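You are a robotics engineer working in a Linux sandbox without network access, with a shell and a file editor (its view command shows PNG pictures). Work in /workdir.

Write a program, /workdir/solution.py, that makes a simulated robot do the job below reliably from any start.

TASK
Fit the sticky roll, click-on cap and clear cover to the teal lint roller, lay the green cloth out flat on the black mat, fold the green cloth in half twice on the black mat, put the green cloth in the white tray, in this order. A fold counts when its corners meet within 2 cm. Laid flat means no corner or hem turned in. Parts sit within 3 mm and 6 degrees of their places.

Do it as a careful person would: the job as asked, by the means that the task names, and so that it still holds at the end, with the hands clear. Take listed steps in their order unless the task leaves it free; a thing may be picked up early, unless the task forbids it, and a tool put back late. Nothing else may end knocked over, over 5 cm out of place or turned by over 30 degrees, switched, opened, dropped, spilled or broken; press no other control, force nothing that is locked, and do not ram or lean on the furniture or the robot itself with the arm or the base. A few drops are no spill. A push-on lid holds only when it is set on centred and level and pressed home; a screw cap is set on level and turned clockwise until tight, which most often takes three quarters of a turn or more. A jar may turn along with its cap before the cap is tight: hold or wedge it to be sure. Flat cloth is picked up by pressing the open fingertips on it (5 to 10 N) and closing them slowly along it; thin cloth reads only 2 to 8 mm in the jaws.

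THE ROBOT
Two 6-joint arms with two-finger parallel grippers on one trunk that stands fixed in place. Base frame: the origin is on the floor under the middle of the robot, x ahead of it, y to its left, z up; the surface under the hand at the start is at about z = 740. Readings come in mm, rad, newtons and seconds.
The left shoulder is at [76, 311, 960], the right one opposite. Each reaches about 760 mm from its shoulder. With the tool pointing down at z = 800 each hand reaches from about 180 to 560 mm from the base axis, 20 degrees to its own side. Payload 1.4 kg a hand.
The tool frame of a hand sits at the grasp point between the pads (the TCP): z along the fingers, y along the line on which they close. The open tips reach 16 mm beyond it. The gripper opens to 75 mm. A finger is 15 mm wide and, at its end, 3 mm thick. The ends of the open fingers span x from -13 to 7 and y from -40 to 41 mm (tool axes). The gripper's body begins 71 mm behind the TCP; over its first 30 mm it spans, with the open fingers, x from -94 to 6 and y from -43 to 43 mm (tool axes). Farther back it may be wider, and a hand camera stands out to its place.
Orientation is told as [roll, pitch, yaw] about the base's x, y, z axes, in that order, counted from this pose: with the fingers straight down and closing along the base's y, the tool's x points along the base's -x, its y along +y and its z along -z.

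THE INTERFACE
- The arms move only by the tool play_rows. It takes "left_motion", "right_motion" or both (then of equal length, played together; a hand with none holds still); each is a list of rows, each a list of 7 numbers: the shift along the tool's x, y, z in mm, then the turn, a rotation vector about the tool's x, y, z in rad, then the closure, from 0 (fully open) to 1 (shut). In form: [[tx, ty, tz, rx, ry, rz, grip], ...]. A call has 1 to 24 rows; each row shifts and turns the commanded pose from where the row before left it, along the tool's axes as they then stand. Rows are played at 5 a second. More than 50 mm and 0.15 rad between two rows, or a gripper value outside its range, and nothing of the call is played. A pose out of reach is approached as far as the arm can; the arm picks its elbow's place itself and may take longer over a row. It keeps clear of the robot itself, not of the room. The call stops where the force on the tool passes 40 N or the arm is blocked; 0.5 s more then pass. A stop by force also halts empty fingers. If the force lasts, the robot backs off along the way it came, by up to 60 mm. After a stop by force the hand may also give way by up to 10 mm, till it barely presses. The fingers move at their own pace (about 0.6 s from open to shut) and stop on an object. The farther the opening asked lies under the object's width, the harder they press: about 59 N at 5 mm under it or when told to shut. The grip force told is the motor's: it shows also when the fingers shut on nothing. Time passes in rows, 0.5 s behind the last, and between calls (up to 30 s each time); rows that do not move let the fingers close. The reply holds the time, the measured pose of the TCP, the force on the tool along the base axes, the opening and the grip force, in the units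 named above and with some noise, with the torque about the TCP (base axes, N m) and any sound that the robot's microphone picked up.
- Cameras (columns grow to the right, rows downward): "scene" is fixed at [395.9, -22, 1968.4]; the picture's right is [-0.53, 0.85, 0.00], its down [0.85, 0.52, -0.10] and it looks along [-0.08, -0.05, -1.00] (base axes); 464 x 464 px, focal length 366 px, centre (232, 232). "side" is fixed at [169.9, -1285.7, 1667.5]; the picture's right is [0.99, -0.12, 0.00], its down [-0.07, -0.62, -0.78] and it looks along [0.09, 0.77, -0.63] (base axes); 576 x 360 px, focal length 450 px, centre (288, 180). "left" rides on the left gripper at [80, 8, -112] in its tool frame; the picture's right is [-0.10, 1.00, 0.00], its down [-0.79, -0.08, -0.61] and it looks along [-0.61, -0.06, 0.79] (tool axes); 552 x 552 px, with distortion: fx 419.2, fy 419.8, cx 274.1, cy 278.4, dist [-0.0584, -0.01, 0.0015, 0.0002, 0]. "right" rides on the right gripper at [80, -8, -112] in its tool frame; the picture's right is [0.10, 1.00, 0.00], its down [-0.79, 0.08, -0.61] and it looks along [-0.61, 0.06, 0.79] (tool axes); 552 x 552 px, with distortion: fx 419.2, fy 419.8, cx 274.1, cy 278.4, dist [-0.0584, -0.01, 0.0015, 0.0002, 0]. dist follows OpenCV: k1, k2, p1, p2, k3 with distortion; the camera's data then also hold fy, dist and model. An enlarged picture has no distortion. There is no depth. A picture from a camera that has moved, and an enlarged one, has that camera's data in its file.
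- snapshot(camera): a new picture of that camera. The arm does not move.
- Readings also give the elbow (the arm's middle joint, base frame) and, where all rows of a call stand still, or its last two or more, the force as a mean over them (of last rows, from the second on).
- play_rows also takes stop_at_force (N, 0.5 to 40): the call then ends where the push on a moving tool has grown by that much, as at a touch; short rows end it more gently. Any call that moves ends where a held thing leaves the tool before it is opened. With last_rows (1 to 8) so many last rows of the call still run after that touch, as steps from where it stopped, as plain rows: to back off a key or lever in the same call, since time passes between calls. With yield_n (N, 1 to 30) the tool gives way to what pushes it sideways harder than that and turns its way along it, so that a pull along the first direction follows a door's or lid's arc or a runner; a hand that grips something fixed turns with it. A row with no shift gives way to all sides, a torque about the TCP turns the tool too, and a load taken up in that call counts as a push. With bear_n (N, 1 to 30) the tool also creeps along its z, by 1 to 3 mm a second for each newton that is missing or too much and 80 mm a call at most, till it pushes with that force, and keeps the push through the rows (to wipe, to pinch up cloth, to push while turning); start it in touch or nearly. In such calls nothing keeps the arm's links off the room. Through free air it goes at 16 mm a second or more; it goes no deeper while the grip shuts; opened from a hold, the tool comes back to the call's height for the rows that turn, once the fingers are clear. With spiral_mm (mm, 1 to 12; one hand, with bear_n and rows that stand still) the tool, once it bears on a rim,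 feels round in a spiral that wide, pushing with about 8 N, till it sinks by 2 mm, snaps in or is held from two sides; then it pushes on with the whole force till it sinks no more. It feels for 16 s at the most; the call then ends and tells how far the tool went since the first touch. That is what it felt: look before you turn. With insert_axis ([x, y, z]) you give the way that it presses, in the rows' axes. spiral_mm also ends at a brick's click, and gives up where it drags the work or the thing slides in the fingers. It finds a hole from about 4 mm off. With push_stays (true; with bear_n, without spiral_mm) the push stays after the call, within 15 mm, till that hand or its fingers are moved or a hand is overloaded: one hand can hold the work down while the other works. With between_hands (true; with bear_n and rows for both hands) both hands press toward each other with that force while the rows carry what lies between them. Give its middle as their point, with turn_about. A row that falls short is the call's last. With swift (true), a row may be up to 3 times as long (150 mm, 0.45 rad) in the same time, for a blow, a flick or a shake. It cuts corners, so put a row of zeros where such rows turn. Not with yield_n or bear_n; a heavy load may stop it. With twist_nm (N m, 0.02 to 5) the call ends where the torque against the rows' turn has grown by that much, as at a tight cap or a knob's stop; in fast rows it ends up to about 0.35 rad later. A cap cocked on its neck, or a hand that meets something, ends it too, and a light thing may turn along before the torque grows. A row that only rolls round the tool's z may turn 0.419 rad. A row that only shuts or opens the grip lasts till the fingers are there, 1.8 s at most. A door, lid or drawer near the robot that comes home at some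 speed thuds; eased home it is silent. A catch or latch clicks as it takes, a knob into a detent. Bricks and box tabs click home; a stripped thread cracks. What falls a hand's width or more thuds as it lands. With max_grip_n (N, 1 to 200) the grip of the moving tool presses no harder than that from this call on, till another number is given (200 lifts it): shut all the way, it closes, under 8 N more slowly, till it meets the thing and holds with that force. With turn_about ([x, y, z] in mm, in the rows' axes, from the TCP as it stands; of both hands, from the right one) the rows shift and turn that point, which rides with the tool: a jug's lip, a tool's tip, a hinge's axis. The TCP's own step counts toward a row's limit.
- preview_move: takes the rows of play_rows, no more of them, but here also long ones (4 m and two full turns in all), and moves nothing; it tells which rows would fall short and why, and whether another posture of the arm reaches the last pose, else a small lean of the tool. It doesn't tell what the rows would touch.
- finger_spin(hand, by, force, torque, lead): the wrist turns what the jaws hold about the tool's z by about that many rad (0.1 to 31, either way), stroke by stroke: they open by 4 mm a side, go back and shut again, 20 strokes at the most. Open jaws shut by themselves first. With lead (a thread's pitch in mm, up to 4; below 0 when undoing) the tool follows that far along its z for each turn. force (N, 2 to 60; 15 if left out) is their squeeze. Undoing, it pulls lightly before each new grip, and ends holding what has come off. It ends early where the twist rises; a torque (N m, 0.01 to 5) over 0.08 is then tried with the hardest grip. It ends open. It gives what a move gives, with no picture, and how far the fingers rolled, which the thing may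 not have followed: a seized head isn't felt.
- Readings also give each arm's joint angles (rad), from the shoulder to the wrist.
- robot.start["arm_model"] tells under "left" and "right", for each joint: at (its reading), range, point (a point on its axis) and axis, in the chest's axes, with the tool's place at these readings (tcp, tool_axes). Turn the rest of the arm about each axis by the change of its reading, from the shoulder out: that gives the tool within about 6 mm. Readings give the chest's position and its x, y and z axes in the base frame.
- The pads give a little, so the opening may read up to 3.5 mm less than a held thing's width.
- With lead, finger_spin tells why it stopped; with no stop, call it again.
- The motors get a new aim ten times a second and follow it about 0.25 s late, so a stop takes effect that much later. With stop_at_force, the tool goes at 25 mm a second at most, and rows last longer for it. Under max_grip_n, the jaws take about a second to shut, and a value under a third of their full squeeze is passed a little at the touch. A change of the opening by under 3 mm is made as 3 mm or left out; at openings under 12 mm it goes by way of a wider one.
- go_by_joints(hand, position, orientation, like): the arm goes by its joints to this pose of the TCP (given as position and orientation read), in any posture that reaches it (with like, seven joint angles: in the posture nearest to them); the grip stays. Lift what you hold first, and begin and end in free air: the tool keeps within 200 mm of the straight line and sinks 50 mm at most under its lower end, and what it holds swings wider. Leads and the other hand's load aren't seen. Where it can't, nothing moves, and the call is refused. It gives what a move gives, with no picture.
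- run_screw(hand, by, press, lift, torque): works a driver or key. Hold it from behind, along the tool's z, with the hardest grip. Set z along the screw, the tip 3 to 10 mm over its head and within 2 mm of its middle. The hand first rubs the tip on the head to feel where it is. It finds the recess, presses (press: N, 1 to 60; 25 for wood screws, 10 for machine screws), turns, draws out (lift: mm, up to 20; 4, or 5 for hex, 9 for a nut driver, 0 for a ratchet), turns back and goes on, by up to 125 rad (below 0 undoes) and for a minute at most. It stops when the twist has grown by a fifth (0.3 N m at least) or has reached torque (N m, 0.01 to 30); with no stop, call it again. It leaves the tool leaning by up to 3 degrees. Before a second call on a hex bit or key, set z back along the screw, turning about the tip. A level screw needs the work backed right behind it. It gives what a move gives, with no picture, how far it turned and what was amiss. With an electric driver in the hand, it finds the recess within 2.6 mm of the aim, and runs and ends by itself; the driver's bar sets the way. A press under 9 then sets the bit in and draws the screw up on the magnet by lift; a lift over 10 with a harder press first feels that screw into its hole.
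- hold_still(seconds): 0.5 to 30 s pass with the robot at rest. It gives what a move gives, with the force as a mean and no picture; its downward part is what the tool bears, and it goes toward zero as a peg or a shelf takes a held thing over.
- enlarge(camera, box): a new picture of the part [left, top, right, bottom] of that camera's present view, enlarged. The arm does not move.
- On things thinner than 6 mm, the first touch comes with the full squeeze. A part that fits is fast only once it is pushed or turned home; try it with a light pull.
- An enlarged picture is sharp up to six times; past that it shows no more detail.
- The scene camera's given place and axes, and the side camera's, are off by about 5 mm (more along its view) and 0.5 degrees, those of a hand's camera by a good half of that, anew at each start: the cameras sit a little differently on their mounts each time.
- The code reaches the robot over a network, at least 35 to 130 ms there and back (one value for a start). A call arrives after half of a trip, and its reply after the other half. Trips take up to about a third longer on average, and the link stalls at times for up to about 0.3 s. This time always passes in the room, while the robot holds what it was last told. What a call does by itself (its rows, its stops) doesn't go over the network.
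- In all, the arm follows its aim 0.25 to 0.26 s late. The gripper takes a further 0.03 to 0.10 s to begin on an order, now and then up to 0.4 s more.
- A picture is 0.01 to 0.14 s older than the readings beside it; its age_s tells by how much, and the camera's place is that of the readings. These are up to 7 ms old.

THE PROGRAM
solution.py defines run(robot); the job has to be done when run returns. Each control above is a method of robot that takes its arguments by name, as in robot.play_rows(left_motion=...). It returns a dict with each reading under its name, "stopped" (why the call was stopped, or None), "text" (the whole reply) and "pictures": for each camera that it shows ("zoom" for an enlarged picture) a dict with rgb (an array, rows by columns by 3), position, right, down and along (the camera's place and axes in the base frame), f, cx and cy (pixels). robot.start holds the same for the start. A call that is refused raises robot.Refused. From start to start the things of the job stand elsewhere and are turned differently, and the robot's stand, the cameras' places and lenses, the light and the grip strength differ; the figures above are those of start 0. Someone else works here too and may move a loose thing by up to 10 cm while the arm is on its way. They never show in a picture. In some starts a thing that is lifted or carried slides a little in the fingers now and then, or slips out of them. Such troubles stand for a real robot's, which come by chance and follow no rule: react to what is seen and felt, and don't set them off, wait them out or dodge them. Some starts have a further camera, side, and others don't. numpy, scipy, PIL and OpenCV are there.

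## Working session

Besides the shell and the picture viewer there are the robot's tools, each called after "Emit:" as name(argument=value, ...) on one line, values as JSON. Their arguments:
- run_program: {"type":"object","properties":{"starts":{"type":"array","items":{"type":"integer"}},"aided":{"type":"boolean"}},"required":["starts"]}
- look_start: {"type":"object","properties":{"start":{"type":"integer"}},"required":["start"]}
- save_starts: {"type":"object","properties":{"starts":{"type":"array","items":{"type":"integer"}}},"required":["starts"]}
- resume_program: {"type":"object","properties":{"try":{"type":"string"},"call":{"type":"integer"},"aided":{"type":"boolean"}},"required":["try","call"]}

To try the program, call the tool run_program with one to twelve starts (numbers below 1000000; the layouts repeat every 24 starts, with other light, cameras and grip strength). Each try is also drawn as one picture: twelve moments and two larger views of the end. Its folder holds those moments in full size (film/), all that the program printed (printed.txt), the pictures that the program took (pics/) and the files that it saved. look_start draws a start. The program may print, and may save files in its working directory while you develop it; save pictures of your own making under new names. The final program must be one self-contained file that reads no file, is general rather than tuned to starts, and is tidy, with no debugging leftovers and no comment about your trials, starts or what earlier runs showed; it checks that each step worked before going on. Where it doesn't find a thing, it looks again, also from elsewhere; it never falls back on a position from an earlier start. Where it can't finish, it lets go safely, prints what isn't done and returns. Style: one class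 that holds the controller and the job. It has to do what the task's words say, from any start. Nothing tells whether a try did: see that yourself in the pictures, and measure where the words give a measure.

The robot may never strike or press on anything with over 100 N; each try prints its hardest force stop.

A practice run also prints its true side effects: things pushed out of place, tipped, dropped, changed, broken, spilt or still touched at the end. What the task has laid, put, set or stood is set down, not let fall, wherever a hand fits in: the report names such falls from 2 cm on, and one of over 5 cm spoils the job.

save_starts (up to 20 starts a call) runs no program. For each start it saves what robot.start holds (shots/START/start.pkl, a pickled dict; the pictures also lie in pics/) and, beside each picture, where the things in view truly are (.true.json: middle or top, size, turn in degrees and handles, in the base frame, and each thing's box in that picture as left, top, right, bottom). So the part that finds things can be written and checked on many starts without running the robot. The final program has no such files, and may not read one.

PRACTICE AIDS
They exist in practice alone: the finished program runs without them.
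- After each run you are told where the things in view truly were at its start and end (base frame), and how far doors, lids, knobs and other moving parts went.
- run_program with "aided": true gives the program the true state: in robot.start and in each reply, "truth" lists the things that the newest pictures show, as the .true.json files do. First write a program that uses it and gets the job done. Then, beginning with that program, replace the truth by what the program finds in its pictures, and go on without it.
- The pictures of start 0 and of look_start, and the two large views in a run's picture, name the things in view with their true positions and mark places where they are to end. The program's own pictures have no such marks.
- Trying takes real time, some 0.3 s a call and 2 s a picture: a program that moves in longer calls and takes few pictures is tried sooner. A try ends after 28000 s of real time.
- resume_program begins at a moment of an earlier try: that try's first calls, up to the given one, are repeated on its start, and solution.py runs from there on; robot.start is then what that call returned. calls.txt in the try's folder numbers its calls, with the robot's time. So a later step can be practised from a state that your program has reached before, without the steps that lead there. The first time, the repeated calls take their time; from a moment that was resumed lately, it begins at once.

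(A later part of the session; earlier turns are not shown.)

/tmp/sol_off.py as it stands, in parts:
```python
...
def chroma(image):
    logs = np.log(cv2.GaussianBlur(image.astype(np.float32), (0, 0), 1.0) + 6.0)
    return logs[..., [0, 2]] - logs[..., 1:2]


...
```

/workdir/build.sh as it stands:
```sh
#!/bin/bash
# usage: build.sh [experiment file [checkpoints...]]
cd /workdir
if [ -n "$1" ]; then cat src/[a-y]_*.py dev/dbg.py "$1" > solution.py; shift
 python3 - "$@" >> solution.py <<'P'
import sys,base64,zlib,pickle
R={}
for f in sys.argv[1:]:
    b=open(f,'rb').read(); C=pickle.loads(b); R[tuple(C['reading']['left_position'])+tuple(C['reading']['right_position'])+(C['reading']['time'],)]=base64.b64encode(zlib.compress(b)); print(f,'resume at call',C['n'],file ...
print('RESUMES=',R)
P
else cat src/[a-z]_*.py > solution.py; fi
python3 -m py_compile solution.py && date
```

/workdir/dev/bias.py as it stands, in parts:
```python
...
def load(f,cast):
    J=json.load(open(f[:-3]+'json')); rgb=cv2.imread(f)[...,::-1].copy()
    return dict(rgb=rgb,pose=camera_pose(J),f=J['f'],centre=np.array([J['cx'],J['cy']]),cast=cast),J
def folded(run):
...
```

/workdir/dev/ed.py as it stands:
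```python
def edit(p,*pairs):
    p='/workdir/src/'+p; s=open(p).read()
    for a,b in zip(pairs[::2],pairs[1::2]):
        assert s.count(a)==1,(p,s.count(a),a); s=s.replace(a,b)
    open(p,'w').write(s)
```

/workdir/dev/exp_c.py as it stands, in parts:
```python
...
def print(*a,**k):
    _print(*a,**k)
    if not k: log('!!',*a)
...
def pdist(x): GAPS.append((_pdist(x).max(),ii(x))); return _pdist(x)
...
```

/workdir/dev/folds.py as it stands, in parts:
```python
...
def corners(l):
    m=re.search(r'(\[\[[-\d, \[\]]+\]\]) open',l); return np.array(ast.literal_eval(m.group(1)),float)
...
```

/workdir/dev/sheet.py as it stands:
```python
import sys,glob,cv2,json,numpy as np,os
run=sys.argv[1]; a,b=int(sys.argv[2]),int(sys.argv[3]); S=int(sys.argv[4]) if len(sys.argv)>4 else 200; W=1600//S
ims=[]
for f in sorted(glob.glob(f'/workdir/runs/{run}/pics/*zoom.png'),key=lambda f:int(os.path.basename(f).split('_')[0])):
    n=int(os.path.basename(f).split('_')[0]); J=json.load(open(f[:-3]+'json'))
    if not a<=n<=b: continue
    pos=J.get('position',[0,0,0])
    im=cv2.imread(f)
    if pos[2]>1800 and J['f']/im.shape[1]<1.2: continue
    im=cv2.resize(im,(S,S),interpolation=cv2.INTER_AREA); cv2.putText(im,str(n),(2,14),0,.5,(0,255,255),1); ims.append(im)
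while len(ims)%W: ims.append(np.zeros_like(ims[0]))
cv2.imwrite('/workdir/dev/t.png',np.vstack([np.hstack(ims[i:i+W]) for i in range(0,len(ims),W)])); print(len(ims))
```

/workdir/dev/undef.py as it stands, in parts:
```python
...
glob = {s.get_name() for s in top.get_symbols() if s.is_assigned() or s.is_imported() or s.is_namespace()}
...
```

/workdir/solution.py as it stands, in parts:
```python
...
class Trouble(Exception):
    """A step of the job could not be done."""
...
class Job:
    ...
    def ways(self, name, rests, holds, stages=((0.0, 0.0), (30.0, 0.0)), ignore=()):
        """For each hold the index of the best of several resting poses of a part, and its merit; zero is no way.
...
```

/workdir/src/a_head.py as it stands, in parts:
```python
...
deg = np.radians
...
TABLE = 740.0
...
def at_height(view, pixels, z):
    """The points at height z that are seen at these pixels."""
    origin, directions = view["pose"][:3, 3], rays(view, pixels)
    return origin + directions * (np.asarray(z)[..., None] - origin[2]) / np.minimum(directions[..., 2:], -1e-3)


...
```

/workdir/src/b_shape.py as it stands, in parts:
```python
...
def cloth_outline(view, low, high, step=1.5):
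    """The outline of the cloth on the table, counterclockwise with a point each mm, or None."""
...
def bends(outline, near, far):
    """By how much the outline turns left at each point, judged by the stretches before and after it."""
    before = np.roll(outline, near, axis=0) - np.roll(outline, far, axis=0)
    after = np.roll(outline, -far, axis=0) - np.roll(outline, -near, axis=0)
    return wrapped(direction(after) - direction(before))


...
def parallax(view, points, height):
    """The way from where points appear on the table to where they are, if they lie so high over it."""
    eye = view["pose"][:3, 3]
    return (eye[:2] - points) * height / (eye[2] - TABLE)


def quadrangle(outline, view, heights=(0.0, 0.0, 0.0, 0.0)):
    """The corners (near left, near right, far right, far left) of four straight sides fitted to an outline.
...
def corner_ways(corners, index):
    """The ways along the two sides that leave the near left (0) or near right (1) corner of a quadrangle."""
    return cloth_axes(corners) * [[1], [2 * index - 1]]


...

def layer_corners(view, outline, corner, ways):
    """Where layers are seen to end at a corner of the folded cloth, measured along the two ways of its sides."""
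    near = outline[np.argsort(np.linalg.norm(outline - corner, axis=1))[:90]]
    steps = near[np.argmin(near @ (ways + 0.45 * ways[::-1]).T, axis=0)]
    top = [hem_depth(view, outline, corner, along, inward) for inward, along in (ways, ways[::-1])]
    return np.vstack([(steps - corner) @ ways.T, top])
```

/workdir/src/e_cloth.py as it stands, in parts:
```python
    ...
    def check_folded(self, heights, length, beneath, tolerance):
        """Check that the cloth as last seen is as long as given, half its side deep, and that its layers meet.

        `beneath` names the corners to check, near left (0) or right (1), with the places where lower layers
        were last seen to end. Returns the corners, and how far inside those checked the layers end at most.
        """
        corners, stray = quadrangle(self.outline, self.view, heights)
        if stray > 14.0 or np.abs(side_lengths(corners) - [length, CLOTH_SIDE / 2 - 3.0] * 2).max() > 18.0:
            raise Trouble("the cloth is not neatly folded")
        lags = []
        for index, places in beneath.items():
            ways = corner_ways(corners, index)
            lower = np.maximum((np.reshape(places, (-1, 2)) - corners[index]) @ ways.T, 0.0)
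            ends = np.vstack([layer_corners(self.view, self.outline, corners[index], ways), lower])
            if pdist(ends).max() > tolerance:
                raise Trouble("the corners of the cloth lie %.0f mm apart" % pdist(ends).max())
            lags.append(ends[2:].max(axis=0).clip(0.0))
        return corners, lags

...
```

View /workdir/dev/t.png

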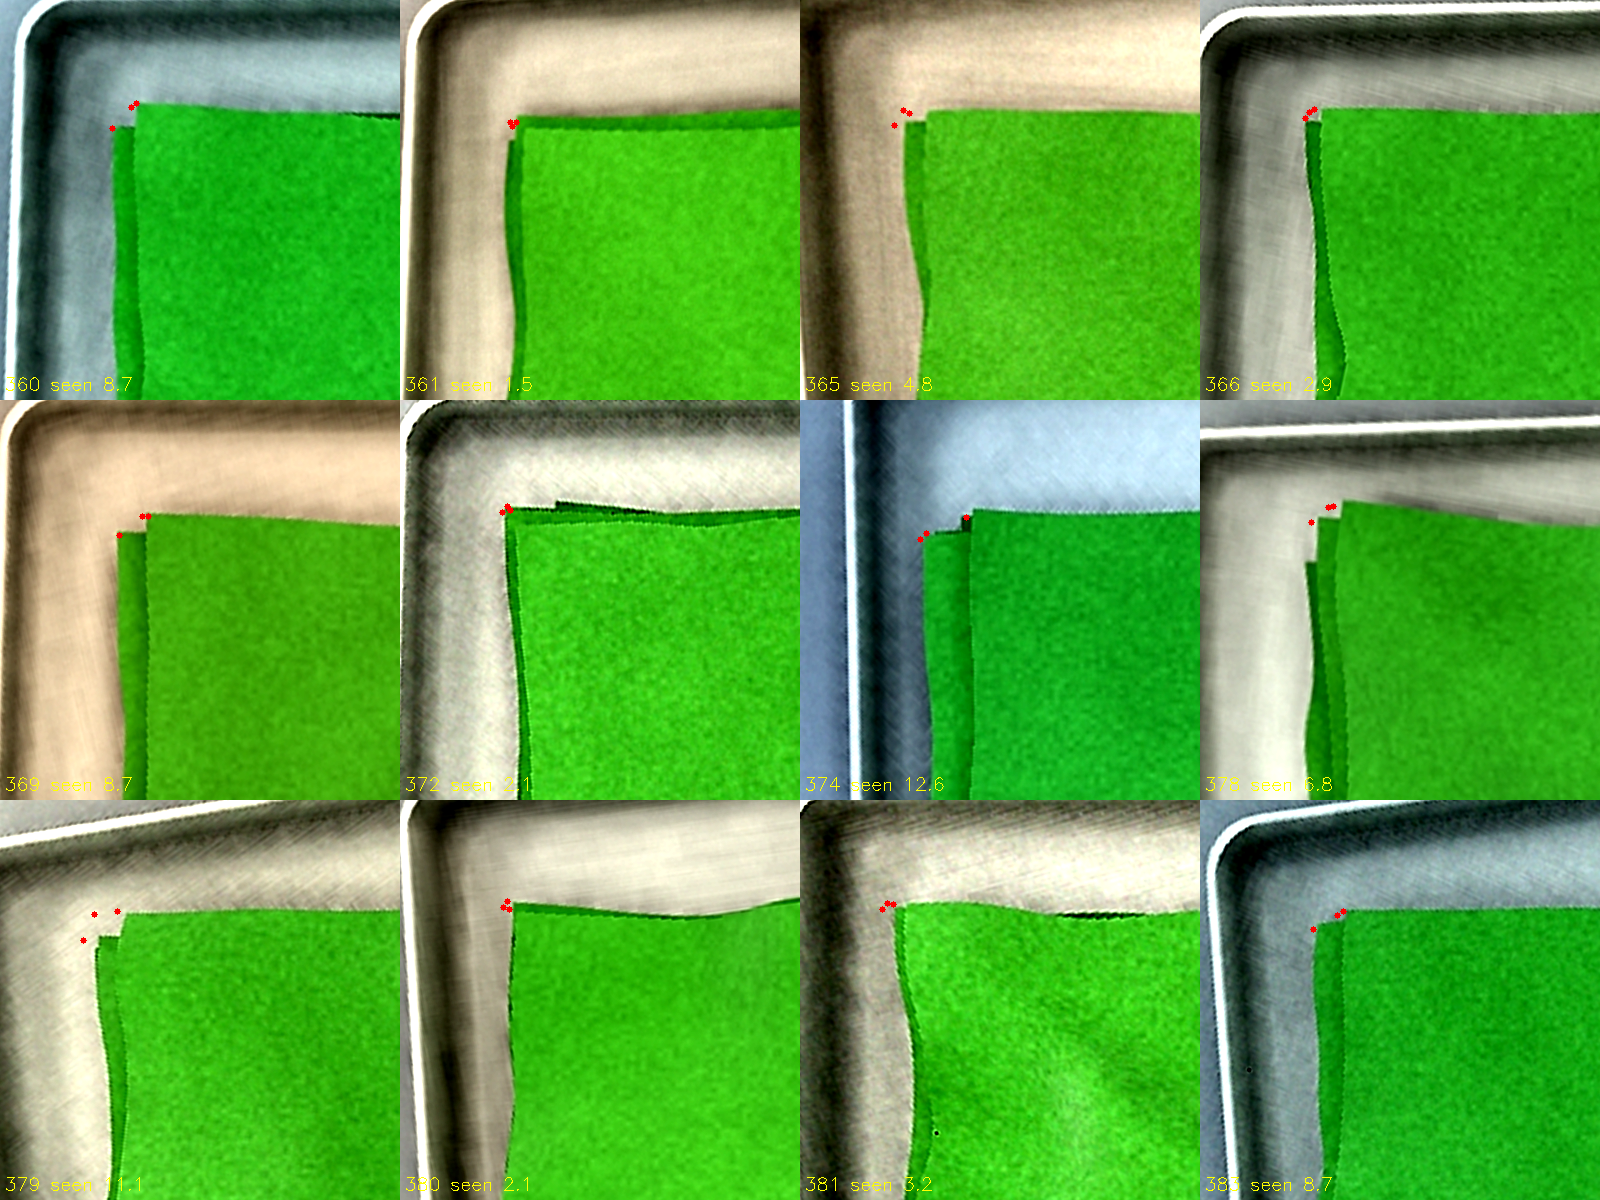

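```bash
cd /workdir; cat > dev/t5.py <<'E'
import sys,pickle; sys.argv=['x']; exec(open('dev/bias.py').read().split("if __name__")[0])
R=pickle.load(open('dev/trays.pkl','rb'))
TRUE={360:(12.1,7.8),361:(13.7,13.3),365:(12.8,8.1),366:(13.2,6.1),369:(15.6,13.4),372:(19.2,12.4),374:(16.1,13.9),378:(26.1,20.6),379:(20.4,17.8),380:(12.7,7.2),381:(10,5.7),383:(13.7,11.2)}
for run in sorted(glob.glob('/workdir/runs/109_*')):
    cast=np.median(chroma(cv2.imread(f'{run}/pics/000_scene.png')[...,::-1]),axis=(0,1))
    f=sorted(glob.glob(f'{run}/pics/*zoom.png'),key=lambda f:int(os.path.basename(f).split('_')[0]))[-1]
    v,J=load(f,cast); mid=at_height(v,np.array(v['rgb'].shape[1::-1])/2,TABLE)[:2]; R.append((run[-3:],v,cloth_outline(v,mid-300,mid+300),TRUE[int(run[-3:])],None))
def steps(o,corner,least):
    b=bends(o,0,4); return o[(b==ndimage.maximum_filter1d(b,9,mode='wrap'))&(b>least)&(np.linalg.norm(o-corner,axis=1)<32)]
rows=[]
for name,v,o,t,T in R:
    c,stray=quadrangle(o,v,(10,10,18,18)); w=corner_ways(c,1); e=layer_corners(v,o,c[1],w); g=[pdist(e).max()]
    for least in (8,12,16,22): g.append(pdist(np.vstack([e,(steps(o,c[1],deg(least))-c[1])@w.T])).max())
    e2=e.copy(); e2[2]+=w@parallax(v,c[1],6.0)
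    g+= [pdist(e2).max(),pdist(np.vstack([e2,(steps(o,c[1],deg(12))-c[1])@w.T])).max()]
    rows.append((t[0],name,g,t[1]))
for t,name,g,p in sorted(rows): print(f'{name[-14:]:15}true {t:4.1f}/{p:4.1f}',np.round(g).astype(int))
G=np.array([r[2] for r in rows]); T=np.array([r[0] for r in rows])
for k in range(G.shape[1]): print(k,'corr %.2f'%np.corrcoef(G[:,k],T)[0,1],*[f'tol{t}: bad passed {np.sum((G[:,k]<t)&(T>=20))}/{np.sum(T>=20)} good refused {np.sum((G[:,k]>=t)&(T<20))}/{np.sum(T<20)};' for t in (13,14,15)])
E
python3 dev/t5.py
```

```text
350            true  9.3/ 6.0 [ 3 32  3  3  3  4  4]
381            true 10.0/ 5.7 [ 3 29  3  3  3  6  6]
05_start20#789 true 11.0/ 8.5 [ 4 41  4  4  4  7  7]
354            true 11.8/ 6.3 [ 7 34  7  7  7  7  7]
5_start319#739 true 12.0/ 6.7 [ 2 39  9  2  2  2  9]
360            true 12.1/ 7.8 [ 9 33 10 10 10  9 10]
351            true 12.2/10.6 [11 24 11 11 11 11 11]
380            true 12.7/ 7.2 [ 2 26  2  2  2  5  5]
365            true 12.8/ 8.1 [ 5 43  5  5  5  6  6]
05_start20#953 true 12.8/ 8.1 [ 3 33  9  9  3  4  9]
5_start333#542 true 13.0/10.8 [ 7 37 15 15  7  8 15]
366            true 13.2/ 6.1 [ 3 43  3  3  3  3  3]
347            true 13.4/10.8 [11 26 11 11 11 11 11]
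348            true 13.4/ 9.4 [ 7 34  8  7  7  7  8]
338            true 13.5/ 9.4 [ 2 24 16  2  2  2 16]
343            true 13.5/10.3 [ 5 32  9  9  9  5  9]
345            true 13.7/11.2 [ 7 29  7  7  7  9  9]
361            true 13.7/13.3 [ 1 40 29  1  1  1 29]
383            true 13.7/11.2 [ 9 34 10 10 10  9 10]
359            true 14.0/10.8 [11 41 31 11 11 11 31]
342            true 14.4/10.8 [11 31 11 11 11 12 12]
5_start332#513 true 14.7/10.8 [ 2 36 13 13  2  5 13]
337            true 14.9/11.4 [12 25 12 12 12 12 12]
352            true 15.1/13.4 [13 32 13 13 13 13 13]
353            true 15.2/14.9 [14 35 14 14 14 14 14]
369            true 15.6/13.4 [ 9 39  9  9  9  9  9]
355            true 15.9/15.8 [13 13 13 13 13 13 13]
356            true 16.0/ 8.6 [ 5 13  5  5  5  5  5]
374            true 16.1/13.9 [13 34 13 13 13 14 14]
344            true 16.3/14.2 [10 32 10 10 10 12 12]
349            true 16.3/13.6 [ 7 32  8  8  8  9  9]
5_start332#989 true 16.3/15.6 [10 36 10 10 10 12 12]
336            true 16.4/12.8 [12 26 12 12 12 12 12]
5_start319#334 true 16.6/15.2 [17 41 17 17 17 17 17]
339            true 16.9/13.6 [12 44 12 12 12 12 12]
346            true 17.0/16.3 [11 17 11 11 11 11 11]
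358            true 17.0/ 8.6 [ 2 28 13 13  2  4 13]
340            true 17.1/12.2 [ 6 16 16 16 16  6 16]
5_start332#348 true 18.2/17.8 [19 48 20 20 20 19 20]
357            true 18.8/16.5 [13 29 13 13 13 14 14]
372            true 19.2/12.4 [ 2 42  2  2  2  3  3]
05_start20#432 true 20.0/12.8 [14 26 26 14 14 14 26]
05_start20#587 true 20.1/16.2 [14 39 15 15 15 14 15]
5_start332#835 true 20.1/19.2 [ 3 39  3  3  3  6  6]
5_start333#355 true 20.3/14.1 [ 3 26  3  3  3  5  5]
379            true 20.4/17.8 [11 36 11 11 11 11 11]
_start332#1216 true 20.6/19.7 [ 6 47  6  6  6  9  9]
5_start319#567 true 22.2/19.9 [16 40 16 16 16 17 17]
378            true 26.1/20.6 [ 7 29  8  8  7  7  8]
5_start20#1157 true 29.8/29.2 [29 30 30 29 29 31 31]
341            true 31.6/27.8 [17 37 17 17 17 17 17]
0 corr 0.55 tol13: bad passed 5/10 good refused 3/41; tol14: bad passed 6/10 good refused 3/41; tol15: bad passed 7/10 good refused 2/41;
1 corr 0.05 tol13: bad passed 0/10 good refused 39/41; tol14: bad passed 0/10 good refused 39/41; tol15: bad passed 0/10 good refused 39/41;
2 corr 0.33 tol13: bad passed 5/10 good refused 9/41; tol14: bad passed 5/10 good refused 8/41; tol15: bad passed 6/10 good refused 6/41;
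3 corr 0.52 tol13: bad passed 5/10 good refused 6/41; tol14: bad passed 5/10 good refused 5/41; tol15: bad passed 7/10 good refused 3/41;
4 corr 0.54 tol13: bad passed 5/10 good refused 5/41; tol14: bad passed 5/10 good refused 4/41; tol15: bad passed 7/10 good refused 3/41;
5 corr 0.57 tol13: bad passed 5/10 good refused 6/41; tol14: bad passed 6/10 good refused 4/41; tol15: bad passed 7/10 good refused 2/41;
6 corr 0.35 tol13: bad passed 5/10 good refused 11/41; tol14: bad passed 5/10 good refused 9/41; tol15: bad passed 6/10 good refused 6/41;
```

```bash
cd /workdir; python3 - <<'E'
s=open('dev/t5.py').read()
a=s.index('def steps'); 
s=s[:a]+'''
def steps(o,corner,least,far):
    b=bends(o,0,far); return o[(b==ndimage.maximum_filter1d(b,5,mode='wrap'))&(b>least)&(np.linalg.norm(o-corner,axis=1)<28)]
rows=[]
for name,v,o,t,T in R:
    c,stray=quadrangle(o,v,(10,10,18,18)); w=corner_ways(c,1); e=layer_corners(v,o,c[1],w); g=[pdist(e).max()]
    fine=cloth_outline(v,c[1]-70,c[1]+70,0.5)
    for least,far in ((30,2),(40,2),(25,3),(35,3),(20,4),(28,4)): g.append(pdist(np.vstack([e,(steps(fine,c[1],deg(least),far)-c[1])@w.T])).max())
    rows.append((t[0],name,g,t[1]))
'''+s[s.index('for t,name,g,p in sorted(rows)'):]
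open('dev/t6.py','w').write(s)
E
python3 dev/t6.py
```

```text
350            true  9.3/ 6.0 [3 3 3 3 3 3 3]
381            true 10.0/ 5.7 [3 4 4 4 4 3 3]
05_start20#789 true 11.0/ 8.5 [4 5 5 5 5 5 5]
354            true 11.8/ 6.3 [7 8 8 8 8 8 8]
5_start319#739 true 12.0/ 6.7 [2 3 2 2 2 2 2]
360            true 12.1/ 7.8 [9 9 9 9 9 9 9]
351            true 12.2/10.6 [11 11 11 11 11 11 11]
380            true 12.7/ 7.2 [2 4 4 4 4 4 4]
365            true 12.8/ 8.1 [5 8 5 8 8 8 8]
05_start20#953 true 12.8/ 8.1 [3 8 3 8 8 8 8]
5_start333#542 true 13.0/10.8 [7 7 7 7 7 7 7]
366            true 13.2/ 6.1 [3 6 6 6 6 6 6]
347            true 13.4/10.8 [11 11 11 11 11 11 11]
348            true 13.4/ 9.4 [ 7 10  9 10 10 10 10]
338            true 13.5/ 9.4 [2 6 2 6 6 7 7]
343            true 13.5/10.3 [5 8 8 8 8 8 8]
345            true 13.7/11.2 [7 8 7 9 7 9 7]
361            true 13.7/13.3 [1 2 2 2 2 8 2]
383            true 13.7/11.2 [9 9 9 9 9 9 9]
359            true 14.0/10.8 [11 11 11 11 11 11 11]
342            true 14.4/10.8 [11 11 11 11 11 11 11]
5_start332#513 true 14.7/10.8 [ 2 11  2 11 11 12 12]
337            true 14.9/11.4 [12 12 12 12 12 12 12]
352            true 15.1/13.4 [13 14 14 14 14 14 14]
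353            true 15.2/14.9 [14 14 14 14 14 14 14]
369            true 15.6/13.4 [9 9 9 9 9 9 9]
355            true 15.9/15.8 [13 13 13 13 13 13 13]
356            true 16.0/ 8.6 [5 5 5 5 5 5 5]
374            true 16.1/13.9 [13 13 13 14 13 14 14]
344            true 16.3/14.2 [10 10 10 10 10 10 10]
349            true 16.3/13.6 [7 8 8 8 8 8 8]
5_start332#989 true 16.3/15.6 [10 10 10 11 11 11 11]
336            true 16.4/12.8 [12 12 12 12 12 12 12]
5_start319#334 true 16.6/15.2 [17 17 17 17 17 17 17]
339            true 16.9/13.6 [12 12 12 12 12 12 12]
346            true 17.0/16.3 [11 11 11 11 11 18 11]
358            true 17.0/ 8.6 [2 2 2 2 2 2 2]
340            true 17.1/12.2 [ 6 14 14 14 14 14 14]
5_start332#348 true 18.2/17.8 [19 19 19 19 19 19 19]
357            true 18.8/16.5 [13 13 13 13 13 13 13]
372            true 19.2/12.4 [ 2  3  3 13  3 14  3]
05_start20#432 true 20.0/12.8 [14 15 15 15 15 15 15]
05_start20#587 true 20.1/16.2 [14 14 14 17 14 16 14]
5_start332#835 true 20.1/19.2 [3 3 3 3 3 3 3]
5_start333#355 true 20.3/14.1 [3 4 4 4 4 4 4]
379            true 20.4/17.8 [11 11 11 11 11 11 11]
_start332#1216 true 20.6/19.7 [ 6  7  7 12  7 13  7]
5_start319#567 true 22.2/19.9 [16 17 17 17 17 17 17]
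378            true 26.1/20.6 [ 7 18 18 19 19 19 19]
5_start20#1157 true 29.8/29.2 [29 29 29 29 29 30 30]
341            true 31.6/27.8 [17 17 17 17 17 17 17]
0 corr 0.55 tol13: bad passed 5/10 good refused 3/41; tol14: bad passed 6/10 good refused 3/41; tol15: bad passed 7/10 good refused 2/41;
1 corr 0.61 tol13: bad passed 4/10 good refused 5/41; tol14: bad passed 5/10 good refused 3/41; tol15: bad passed 6/10 good refused 2/41;
2 corr 0.62 tol13: bad passed 4/10 good refused 5/41; tol14: bad passed 5/10 good refused 3/41; tol15: bad passed 6/10 good refused 2/41;
3 corr 0.66 tol13: bad passed 4/10 good refused 7/41; tol14: bad passed 4/10 good refused 5/41; tol15: bad passed 5/10 good refused 2/41;
4 corr 0.61 tol13: bad passed 4/10 good refused 5/41; tol14: bad passed 5/10 good refused 4/41; tol15: bad passed 6/10 good refused 2/41;
5 corr 0.66 tol13: bad passed 4/10 good refused 8/41; tol14: bad passed 4/10 good refused 6/41; tol15: bad passed 5/10 good refused 3/41;
6 corr 0.61 tol13: bad passed 4/10 good refused 6/41; tol14: bad passed 5/10 good refused 4/41; tol15: bad passed 6/10 good refused 2/41;
```

```bash
cd /workdir; mkdir -p dev/bak8; cp src/*.py dev/bak8/; python3 - <<'E'
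exec(open('dev/ed.py').read())
edit('b_shape.py',
'''def layer_corners(view, outline, corner, ways):''',
'''def small_steps(view, corner):
    """The points about a corner of the folded cloth at which a layer stands out from the others, if only a little."""
    outline = cloth_outline(view, corner - 70.0, corner + 70.0, 0.5)
    if outline is None:
        raise Trouble("the corner of the cloth is not to be seen")
    bend, near = bends(outline, 0, 3), np.linalg.norm(outline - corner, axis=1) < 28.0
    return outline[near & (bend == ndimage.maximum_filter1d(bend, 5, mode="wrap")) & (bend > deg(25))]


def layer_corners(view, outline, corner, ways):''',
'''    steps = near[np.argmin(near @ (ways + 0.45 * ways[::-1]).T, axis=0)]
''','''    steps = np.vstack([near[np.argmin(near @ (ways + 0.45 * ways[::-1]).T, axis=0)], small_steps(view, corner)])
''',
'''    """Where layers are seen to end at a corner of the folded cloth, measured along the two ways of its sides."""
''','''    """Where layers are seen to end at a corner of the folded cloth, along the two ways of its sides; the top last."""
''')
edit('e_cloth.py',
'''            ends = np.vstack([layer_corners(self.view, self.outline, corners[index], ways), lower])
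''','''            ends = np.vstack([layer_corners(self.view, self.outline, corners[index], ways), lower])
''',
'lags.append(ends[2:].max(axis=0).clip(0.0))','lags.append(ends[-1 - len(lower):].max(axis=0).clip(0.0))')
E
./build.sh; cp solution.py dev/final_v6.py; diff dev/final_v5.py solution.py; python3 dev/undef.py | grep -v "unused local"; awk 'length>120' solution.py
cat > dev/t7.py <<'E'
import sys; sys.argv=['x']; exec(open('dev/bias.py').read().split("if __name__")[0])
import final_v6 as N
D={}
for run in sorted(glob.glob('/workdir/runs/10[79]_*'))[::2]:
    for n,kind,f,v,o,c,stray,ends in folded(run):
        try: new=max(pdist(N.layer_corners(v,o,c[i],corner_ways(c,i))).max() for i in ends)
        except N.Trouble: new=99
        D.setdefault(kind,[]).append((max(pdist(e).max() for e in ends.values()),new))
for k,x in D.items(): x=np.array(x); t=15.5 if k=='F1' else 13.5; print(k,len(x),'passed before',np.sum(x[:,0]<t),'now',np.sum(x[:,1]<t),'unseen',np.sum(x[:,1]==99))
E
timeout 100 python3 dev/t7.py
```

```text
881a882,890
> def small_steps(view, corner):
>     """The points about a corner of the folded cloth at which a layer stands out from the others, if only a little."""
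>     outline = cloth_outline(view, corner - 70.0, corner + 70.0, 0.5)
>     if outline is None:
>         raise Trouble("the corner of the cloth is not to be seen")
>     bend, near = bends(outline, 0, 3), np.linalg.norm(outline - corner, axis=1) < 28.0
>     return outline[near & (bend == ndimage.maximum_filter1d(bend, 5, mode="wrap")) & (bend > deg(25))]
> 
> 
883c892
<     """Where layers are seen to end at a corner of the folded cloth, measured along the two ways of its sides."""
---
>     """Where layers are seen to end at a corner of the folded cloth, along the two ways of its sides; the top last."""
885c894
<     steps = near[np.argmin(near @ (ways + 0.45 * ways[::-1]).T, axis=0)]
---
>     steps = np.vstack([near[np.argmin(near @ (ways + 0.45 * ways[::-1]).T, axis=0)], small_steps(view, corner)])
1836c1845
<             lags.append(ends[2:].max(axis=0).clip(0.0))
---
>             lags.append(ends[-1 - len(lower):].max(axis=0).clip(0.0))
undefined attrs set()
unused {'__init__', 'work'}
F1 78 passed before 66 now 62 unseen 0
F2 45 passed before 23 now 22 unseen 0
TR 10 passed before 10 now 8 unseen 0
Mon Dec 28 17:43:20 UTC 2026
```

Emit:
run_program(starts=[362,363,364,367,368,370])

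```text
start 362: the program ran to its end; ended at 3036 s after 1463 calls; force stops 0; side effects: none; picture: runs/110_start362/film.png
truly, at the start (base frame, mm): teal lint roller middle [486.0, 203.0, 832.0], turned 127.0 degrees; sticky roll middle [593.0, 225.0, 790.0], turned -106.0 degrees; clear cover middle [513.0, 314.0, 800.0], turned -78.0 degrees; click-on cap middle [681.0, 181.0, 746.0], turned -32.0 degrees; green cloth middle [346.0, 246.0, 764.0], its own corners [[261.0, 278.0, 743.0], [341.0, 206.0, 741.0], [277.0, 197.0, 757.0], [433.0, 372.0, 745.0]], 22% lying open; black mat top [475.0, -105.0, 740.0], turned -90.0 degrees; cloth tray top [385.0, -485.0, 744.0], turned -90.0 degrees
truly, at the end (base frame, mm): teal lint roller middle [435.0, 518.0, 832.0], turned 169.0 degrees; sticky roll middle [435.0, 518.0, 864.0], turned -64.0 degrees; clear cover middle [436.0, 519.0, 874.0], turned -47.0 degrees; click-on cap middle [435.0, 518.0, 921.0], turned 10.0 degrees; green cloth middle [389.0, -495.0, 756.0], its own corners [[310.0, -566.0, 748.0], [308.0, -563.0, 759.0], [308.0, -567.0, 755.0], [312.0, -568.0, 751.0]], 25% lying open; black mat top [475.0, -105.0, 740.0], turned -90.0 degrees; cloth tray top [385.0, -485.0, 744.0], turned -90.0 degrees; white tray middle [385.0, -485.0, 752.0], turned -90.0 degrees
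Trying again: the corners of the cloth lie 19 mm apart
Trying again: the corners of the cloth lie 24 mm apart
Trying again: the cloth is not neatly folded
Trying again: the corners of the cloth lie 17 mm apart
Trying again: the corners of the cloth lie 15 mm apart
Trying again: the cloth could not be carried: stopped in row 5 (left hand): the held thing left the tool; the commanded pose is now the measured one
Trying again: the cloth could not be carried: stopped in row 6 (left hand): the held thing left the tool; the commanded pose is now the measured one
Trying again: the cloth could not be carried: stopped in row 5 (right hand): the held thing left the tool; the commanded pose is now the measured one
Trying again: the cloth is not neatly folded
Trying again: the cloth could not be carried: stopped in row 5 (left hand): the held thing left the tool; the commanded pose is now the measured one
Trying again: the cloth could not be carried: stopped in row 5 (left hand): the held thing left the tool; the commanded pose is now the measured one
Trying again: the corners of the cloth lie 25 mm apart
The job is done.

start 363: the program ran to its end; ended at 564 s after 334 calls; force stops 0; side effects: none; picture: runs/110_start363/film.png
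truly, at the start (base frame, mm): teal lint roller middle [495.0, 329.0, 832.0], turned -89.0 degrees; sticky roll middle [578.0, 298.0, 790.0], turned -163.0 degrees; clear cover middle [637.0, 213.0, 800.0], turned -152.0 degrees; click-on cap middle [460.0, 213.0, 746.0], turned 173.0 degrees; green cloth middle [336.0, 345.0, 762.0], its own corners [[248.0, 387.0, 745.0], [332.0, 299.0, 742.0], [273.0, 286.0, 769.0], [427.0, 469.0, 744.0]], 23% lying open; black mat top [475.0, -55.0, 740.0], turned -90.0 degrees; cloth tray top [385.0, -435.0, 744.0], turned -90.0 degrees
truly, at the end (base frame, mm): teal lint roller middle [321.0, 648.0, 832.0], turned -40.0 degrees; sticky roll middle [321.0, 649.0, 864.0], turned -108.0 degrees; clear cover middle [322.0, 650.0, 874.0], turned -88.0 degrees; click-on cap middle [321.0, 648.0, 921.0], turned -118.0 degrees; green cloth middle [385.0, -437.0, 754.0], its own corners [[307.0, -513.0, 755.0], [305.0, -509.0, 753.0], [307.0, -509.0, 749.0], [308.0, -508.0, 759.0]], 26% lying open; black mat top [475.0, -55.0, 740.0], turned -90.0 degrees; cloth tray top [385.0, -435.0, 744.0], turned -90.0 degrees; white tray middle [385.0, -435.0, 752.0], turned -90.0 degrees
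The job is done.

start 364: the program ran to its end; ended at 600 s after 350 calls; force stops 0; side effects: none; picture: runs/110_start364/film.png
truly, at the start (base frame, mm): teal lint roller middle [469.0, 142.0, 832.0], turned -165.0 degrees; sticky roll middle [498.0, 253.0, 790.0], turned 178.0 degrees; clear cover middle [700.0, 204.0, 800.0], turned 6.0 degrees; click-on cap middle [621.0, 195.0, 746.0], turned -82.0 degrees; green cloth middle [335.0, 234.0, 764.0], its own corners [[251.0, 278.0, 752.0], [326.0, 193.0, 741.0], [267.0, 188.0, 768.0], [415.0, 364.0, 744.0]], 22% lying open; black mat top [475.0, -155.0, 740.0], turned -90.0 degrees; cloth tray top [385.0, -535.0, 744.0], turned -90.0 degrees
truly, at the end (base frame, mm): teal lint roller middle [415.0, 570.0, 832.0], turned -106.0 degrees; sticky roll middle [416.0, 571.0, 864.0], turned -131.0 degrees; clear cover middle [417.0, 571.0, 874.0], turned 55.0 degrees; click-on cap middle [415.0, 570.0, 921.0], turned -38.0 degrees; green cloth middle [385.0, -536.0, 756.0], its own corners [[309.0, -611.0, 754.0], [306.0, -615.0, 746.0], [317.0, -605.0, 746.0], [344.0, -605.0, 746.0]], 26% lying open; black mat top [475.0, -155.0, 740.0], turned -90.0 degrees; cloth tray top [385.0, -535.0, 744.0], turned -90.0 degrees; white tray middle [385.0, -535.0, 752.0], turned -90.0 degrees
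The job is done.

start 367: the program ran to its end; ended at 536 s after 317 calls; force stops 0; side effects: none; picture: runs/110_start367/film.png
truly, at the start (base frame, mm): teal lint roller middle [426.0, 213.0, 832.0], turned -102.0 degrees; sticky roll middle [699.0, 214.0, 790.0], turned -99.0 degrees; clear cover middle [478.0, 320.0, 800.0], turned 89.0 degrees; click-on cap middle [588.0, 167.0, 746.0], turned -170.0 degrees; green cloth middle [298.0, 323.0, 763.0], its own corners [[213.0, 367.0, 758.0], [284.0, 287.0, 742.0], [217.0, 295.0, 761.0], [384.0, 453.0, 743.0]], 22% lying open; black mat top [425.0, -105.0, 740.0], turned -90.0 degrees; cloth tray top [335.0, -485.0, 744.0], turned -90.0 degrees
truly, at the end (base frame, mm): teal lint roller middle [383.0, 598.0, 832.0], turned -44.0 degrees; sticky roll middle [383.0, 599.0, 864.0], turned -45.0 degrees; clear cover middle [384.0, 599.0, 874.0], turned 132.0 degrees; click-on cap middle [383.0, 598.0, 921.0], turned -111.0 degrees; green cloth middle [330.0, -485.0, 753.0], its own corners [[257.0, -560.0, 753.0], [257.0, -563.0, 748.0], [255.0, -557.0, 759.0], [252.0, -562.0, 758.0]], 26% lying open; black mat top [425.0, -105.0, 740.0], turned -90.0 degrees; cloth tray top [335.0, -485.0, 744.0], turned -90.0 degrees; white tray middle [335.0, -485.0, 752.0], turned -90.0 degrees
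The job is done.

start 368: the program ran to its end; ended at 516 s after 317 calls; force stops 0; side effects: none; picture: runs/110_start368/film.png
truly, at the start (base frame, mm): teal lint roller middle [581.0, 288.0, 832.0], turned -22.0 degrees; sticky roll middle [482.0, 260.0, 790.0], turned -81.0 degrees; clear cover middle [427.0, 149.0, 800.0], turned -14.0 degrees; click-on cap middle [653.0, 90.0, 746.0], turned 79.0 degrees; green cloth middle [293.0, 196.0, 762.0], its own corners [[194.0, 216.0, 742.0], [297.0, 154.0, 742.0], [231.0, 134.0, 766.0], [365.0, 337.0, 745.0]], 24% lying open; black mat top [425.0, -205.0, 740.0], turned -90.0 degrees; cloth tray top [335.0, -585.0, 744.0], turned -90.0 degrees
truly, at the end (base frame, mm): teal lint roller middle [584.0, 288.0, 832.0], turned -20.0 degrees; sticky roll middle [584.0, 288.0, 864.0], turned -79.0 degrees; clear cover middle [584.0, 288.0, 874.0], turned 11.0 degrees; click-on cap middle [584.0, 288.0, 921.0], turned 114.0 degrees; green cloth middle [331.0, -590.0, 754.0], its own corners [[258.0, -670.0, 754.0], [259.0, -670.0, 750.0], [252.0, -661.0, 749.0], [257.0, -662.0, 758.0]], 25% lying open; black mat top [425.0, -205.0, 740.0], turned -90.0 degrees; cloth tray top [335.0, -585.0, 744.0], turned -90.0 degrees; white tray middle [335.0, -585.0, 752.0], turned -90.0 degrees
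The job is done.

start 370: the program ran to its end; ended at 785 s after 444 calls; force stops 0; side effects: none; picture: runs/110_start370/film.png
truly, at the start (base frame, mm): teal lint roller middle [704.0, 245.0, 832.0], turned -62.0 degrees; sticky roll middle [409.0, 236.0, 790.0], turned -163.0 degrees; clear cover middle [560.0, 373.0, 800.0], turned 46.0 degrees; click-on cap middle [554.0, 166.0, 746.0], turned -78.0 degrees; green cloth middle [298.0, 296.0, 764.0], its own corners [[204.0, 338.0, 767.0], [288.0, 255.0, 742.0], [229.0, 246.0, 757.0], [365.0, 434.0, 746.0]], 23% lying open; black mat top [425.0, -105.0, 740.0], turned -90.0 degrees; cloth tray top [335.0, -485.0, 744.0], turned -90.0 degrees
truly, at the end (base frame, mm): teal lint roller middle [382.0, 598.0, 832.0], turned -13.0 degrees; sticky roll middle [383.0, 599.0, 864.0], turned -105.0 degrees; clear cover middle [384.0, 599.0, 874.0], turned 84.0 degrees; click-on cap middle [382.0, 598.0, 921.0], turned -18.0 degrees; green cloth middle [343.0, -496.0, 755.0], its own corners [[271.0, -574.0, 747.0], [264.0, -574.0, 750.0], [269.0, -568.0, 753.0], [263.0, -562.0, 758.0]], 25% lying open; black mat top [425.0, -105.0, 740.0], turned -90.0 degrees; cloth tray top [335.0, -485.0, 744.0], turned -90.0 degrees; white tray middle [335.0, -485.0, 752.0], turned -90.0 degrees
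Trying again: the cloth could not be carried: stopped in row 5 (left hand): the held thing left the tool; the commanded pose is now the measured one
Trying again: the corners of the cloth lie 17 mm apart
The job is done.
```

```bash
cd /workdir; cmp solution.py dev/final_v6.py && echo "solution = v6"; python3 - <<'E'
import numpy as np
from scipy.spatial.distance import pdist
C={362:[[310,-566,748],[308,-563,759],[308,-567,755],[312,-568,751]],
363:[[307,-513,755],[305,-509,753],[307,-509,749],[308,-508,759]],
364:[[309,-611,754],[306,-615,746],[317,-605,746],[344,-605,746]],
367:[[257,-560,753],[257,-563,748],[255,-557,759],[252,-562,758]],
368:[[258,-670,754],[259,-670,750],[252,-661,749],[257,-662,758]],
370:[[271,-574,747],[264,-574,750],[269,-568,753],[263,-562,758]]}
for k,c in C.items(): c=np.array(c,float); print(k,'3D %.1f  plan %.1f'%(pdist(c).max(),pdist(c[:,:2]).max()))
E
python3 dev/sheet.py 110_start364 325 500 320
```

```text
solution = v6
362 3D 11.6  plan 6.4
363 3D 10.1  plan 5.1
364 3D 39.3  plan 39.3
367 3D 12.7  plan 6.3
368 3D 11.9  plan 11.4
370 3D 18.1  plan 14.4
10
```

View /workdir/dev/t.png

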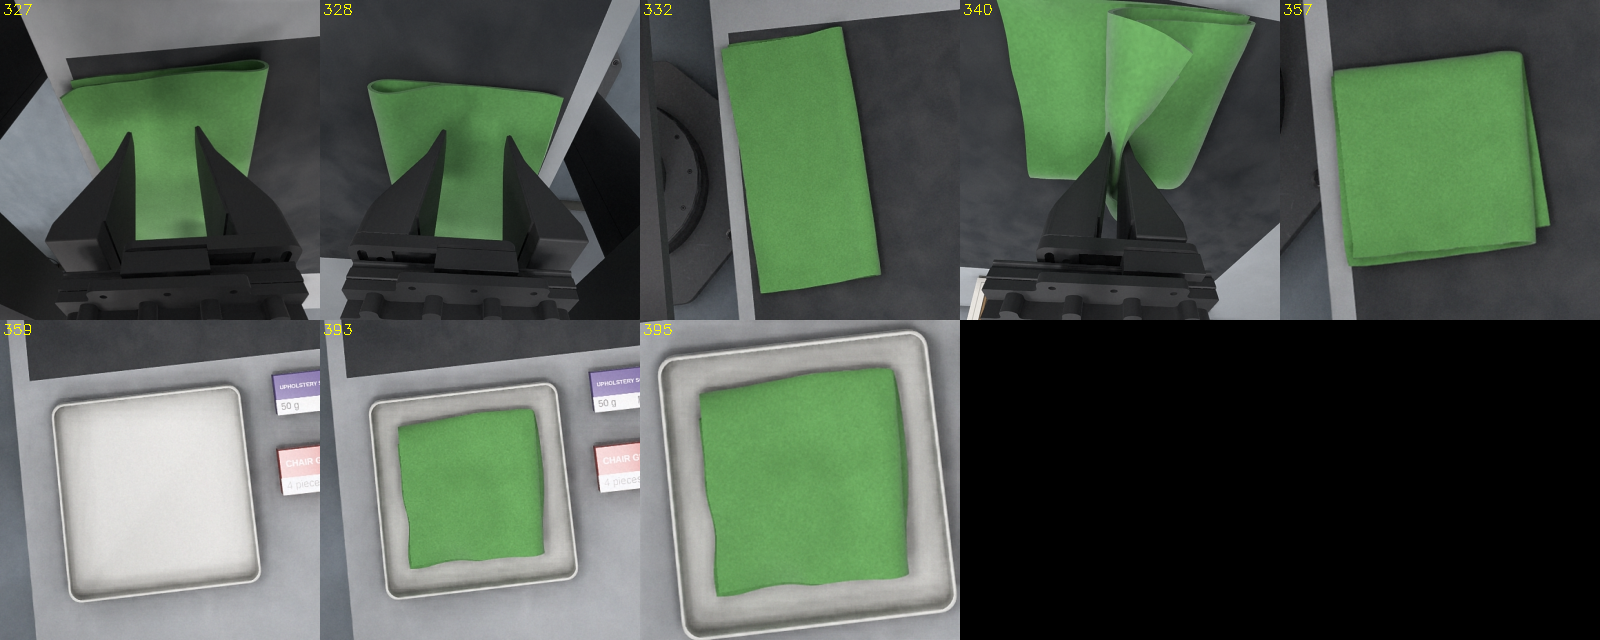

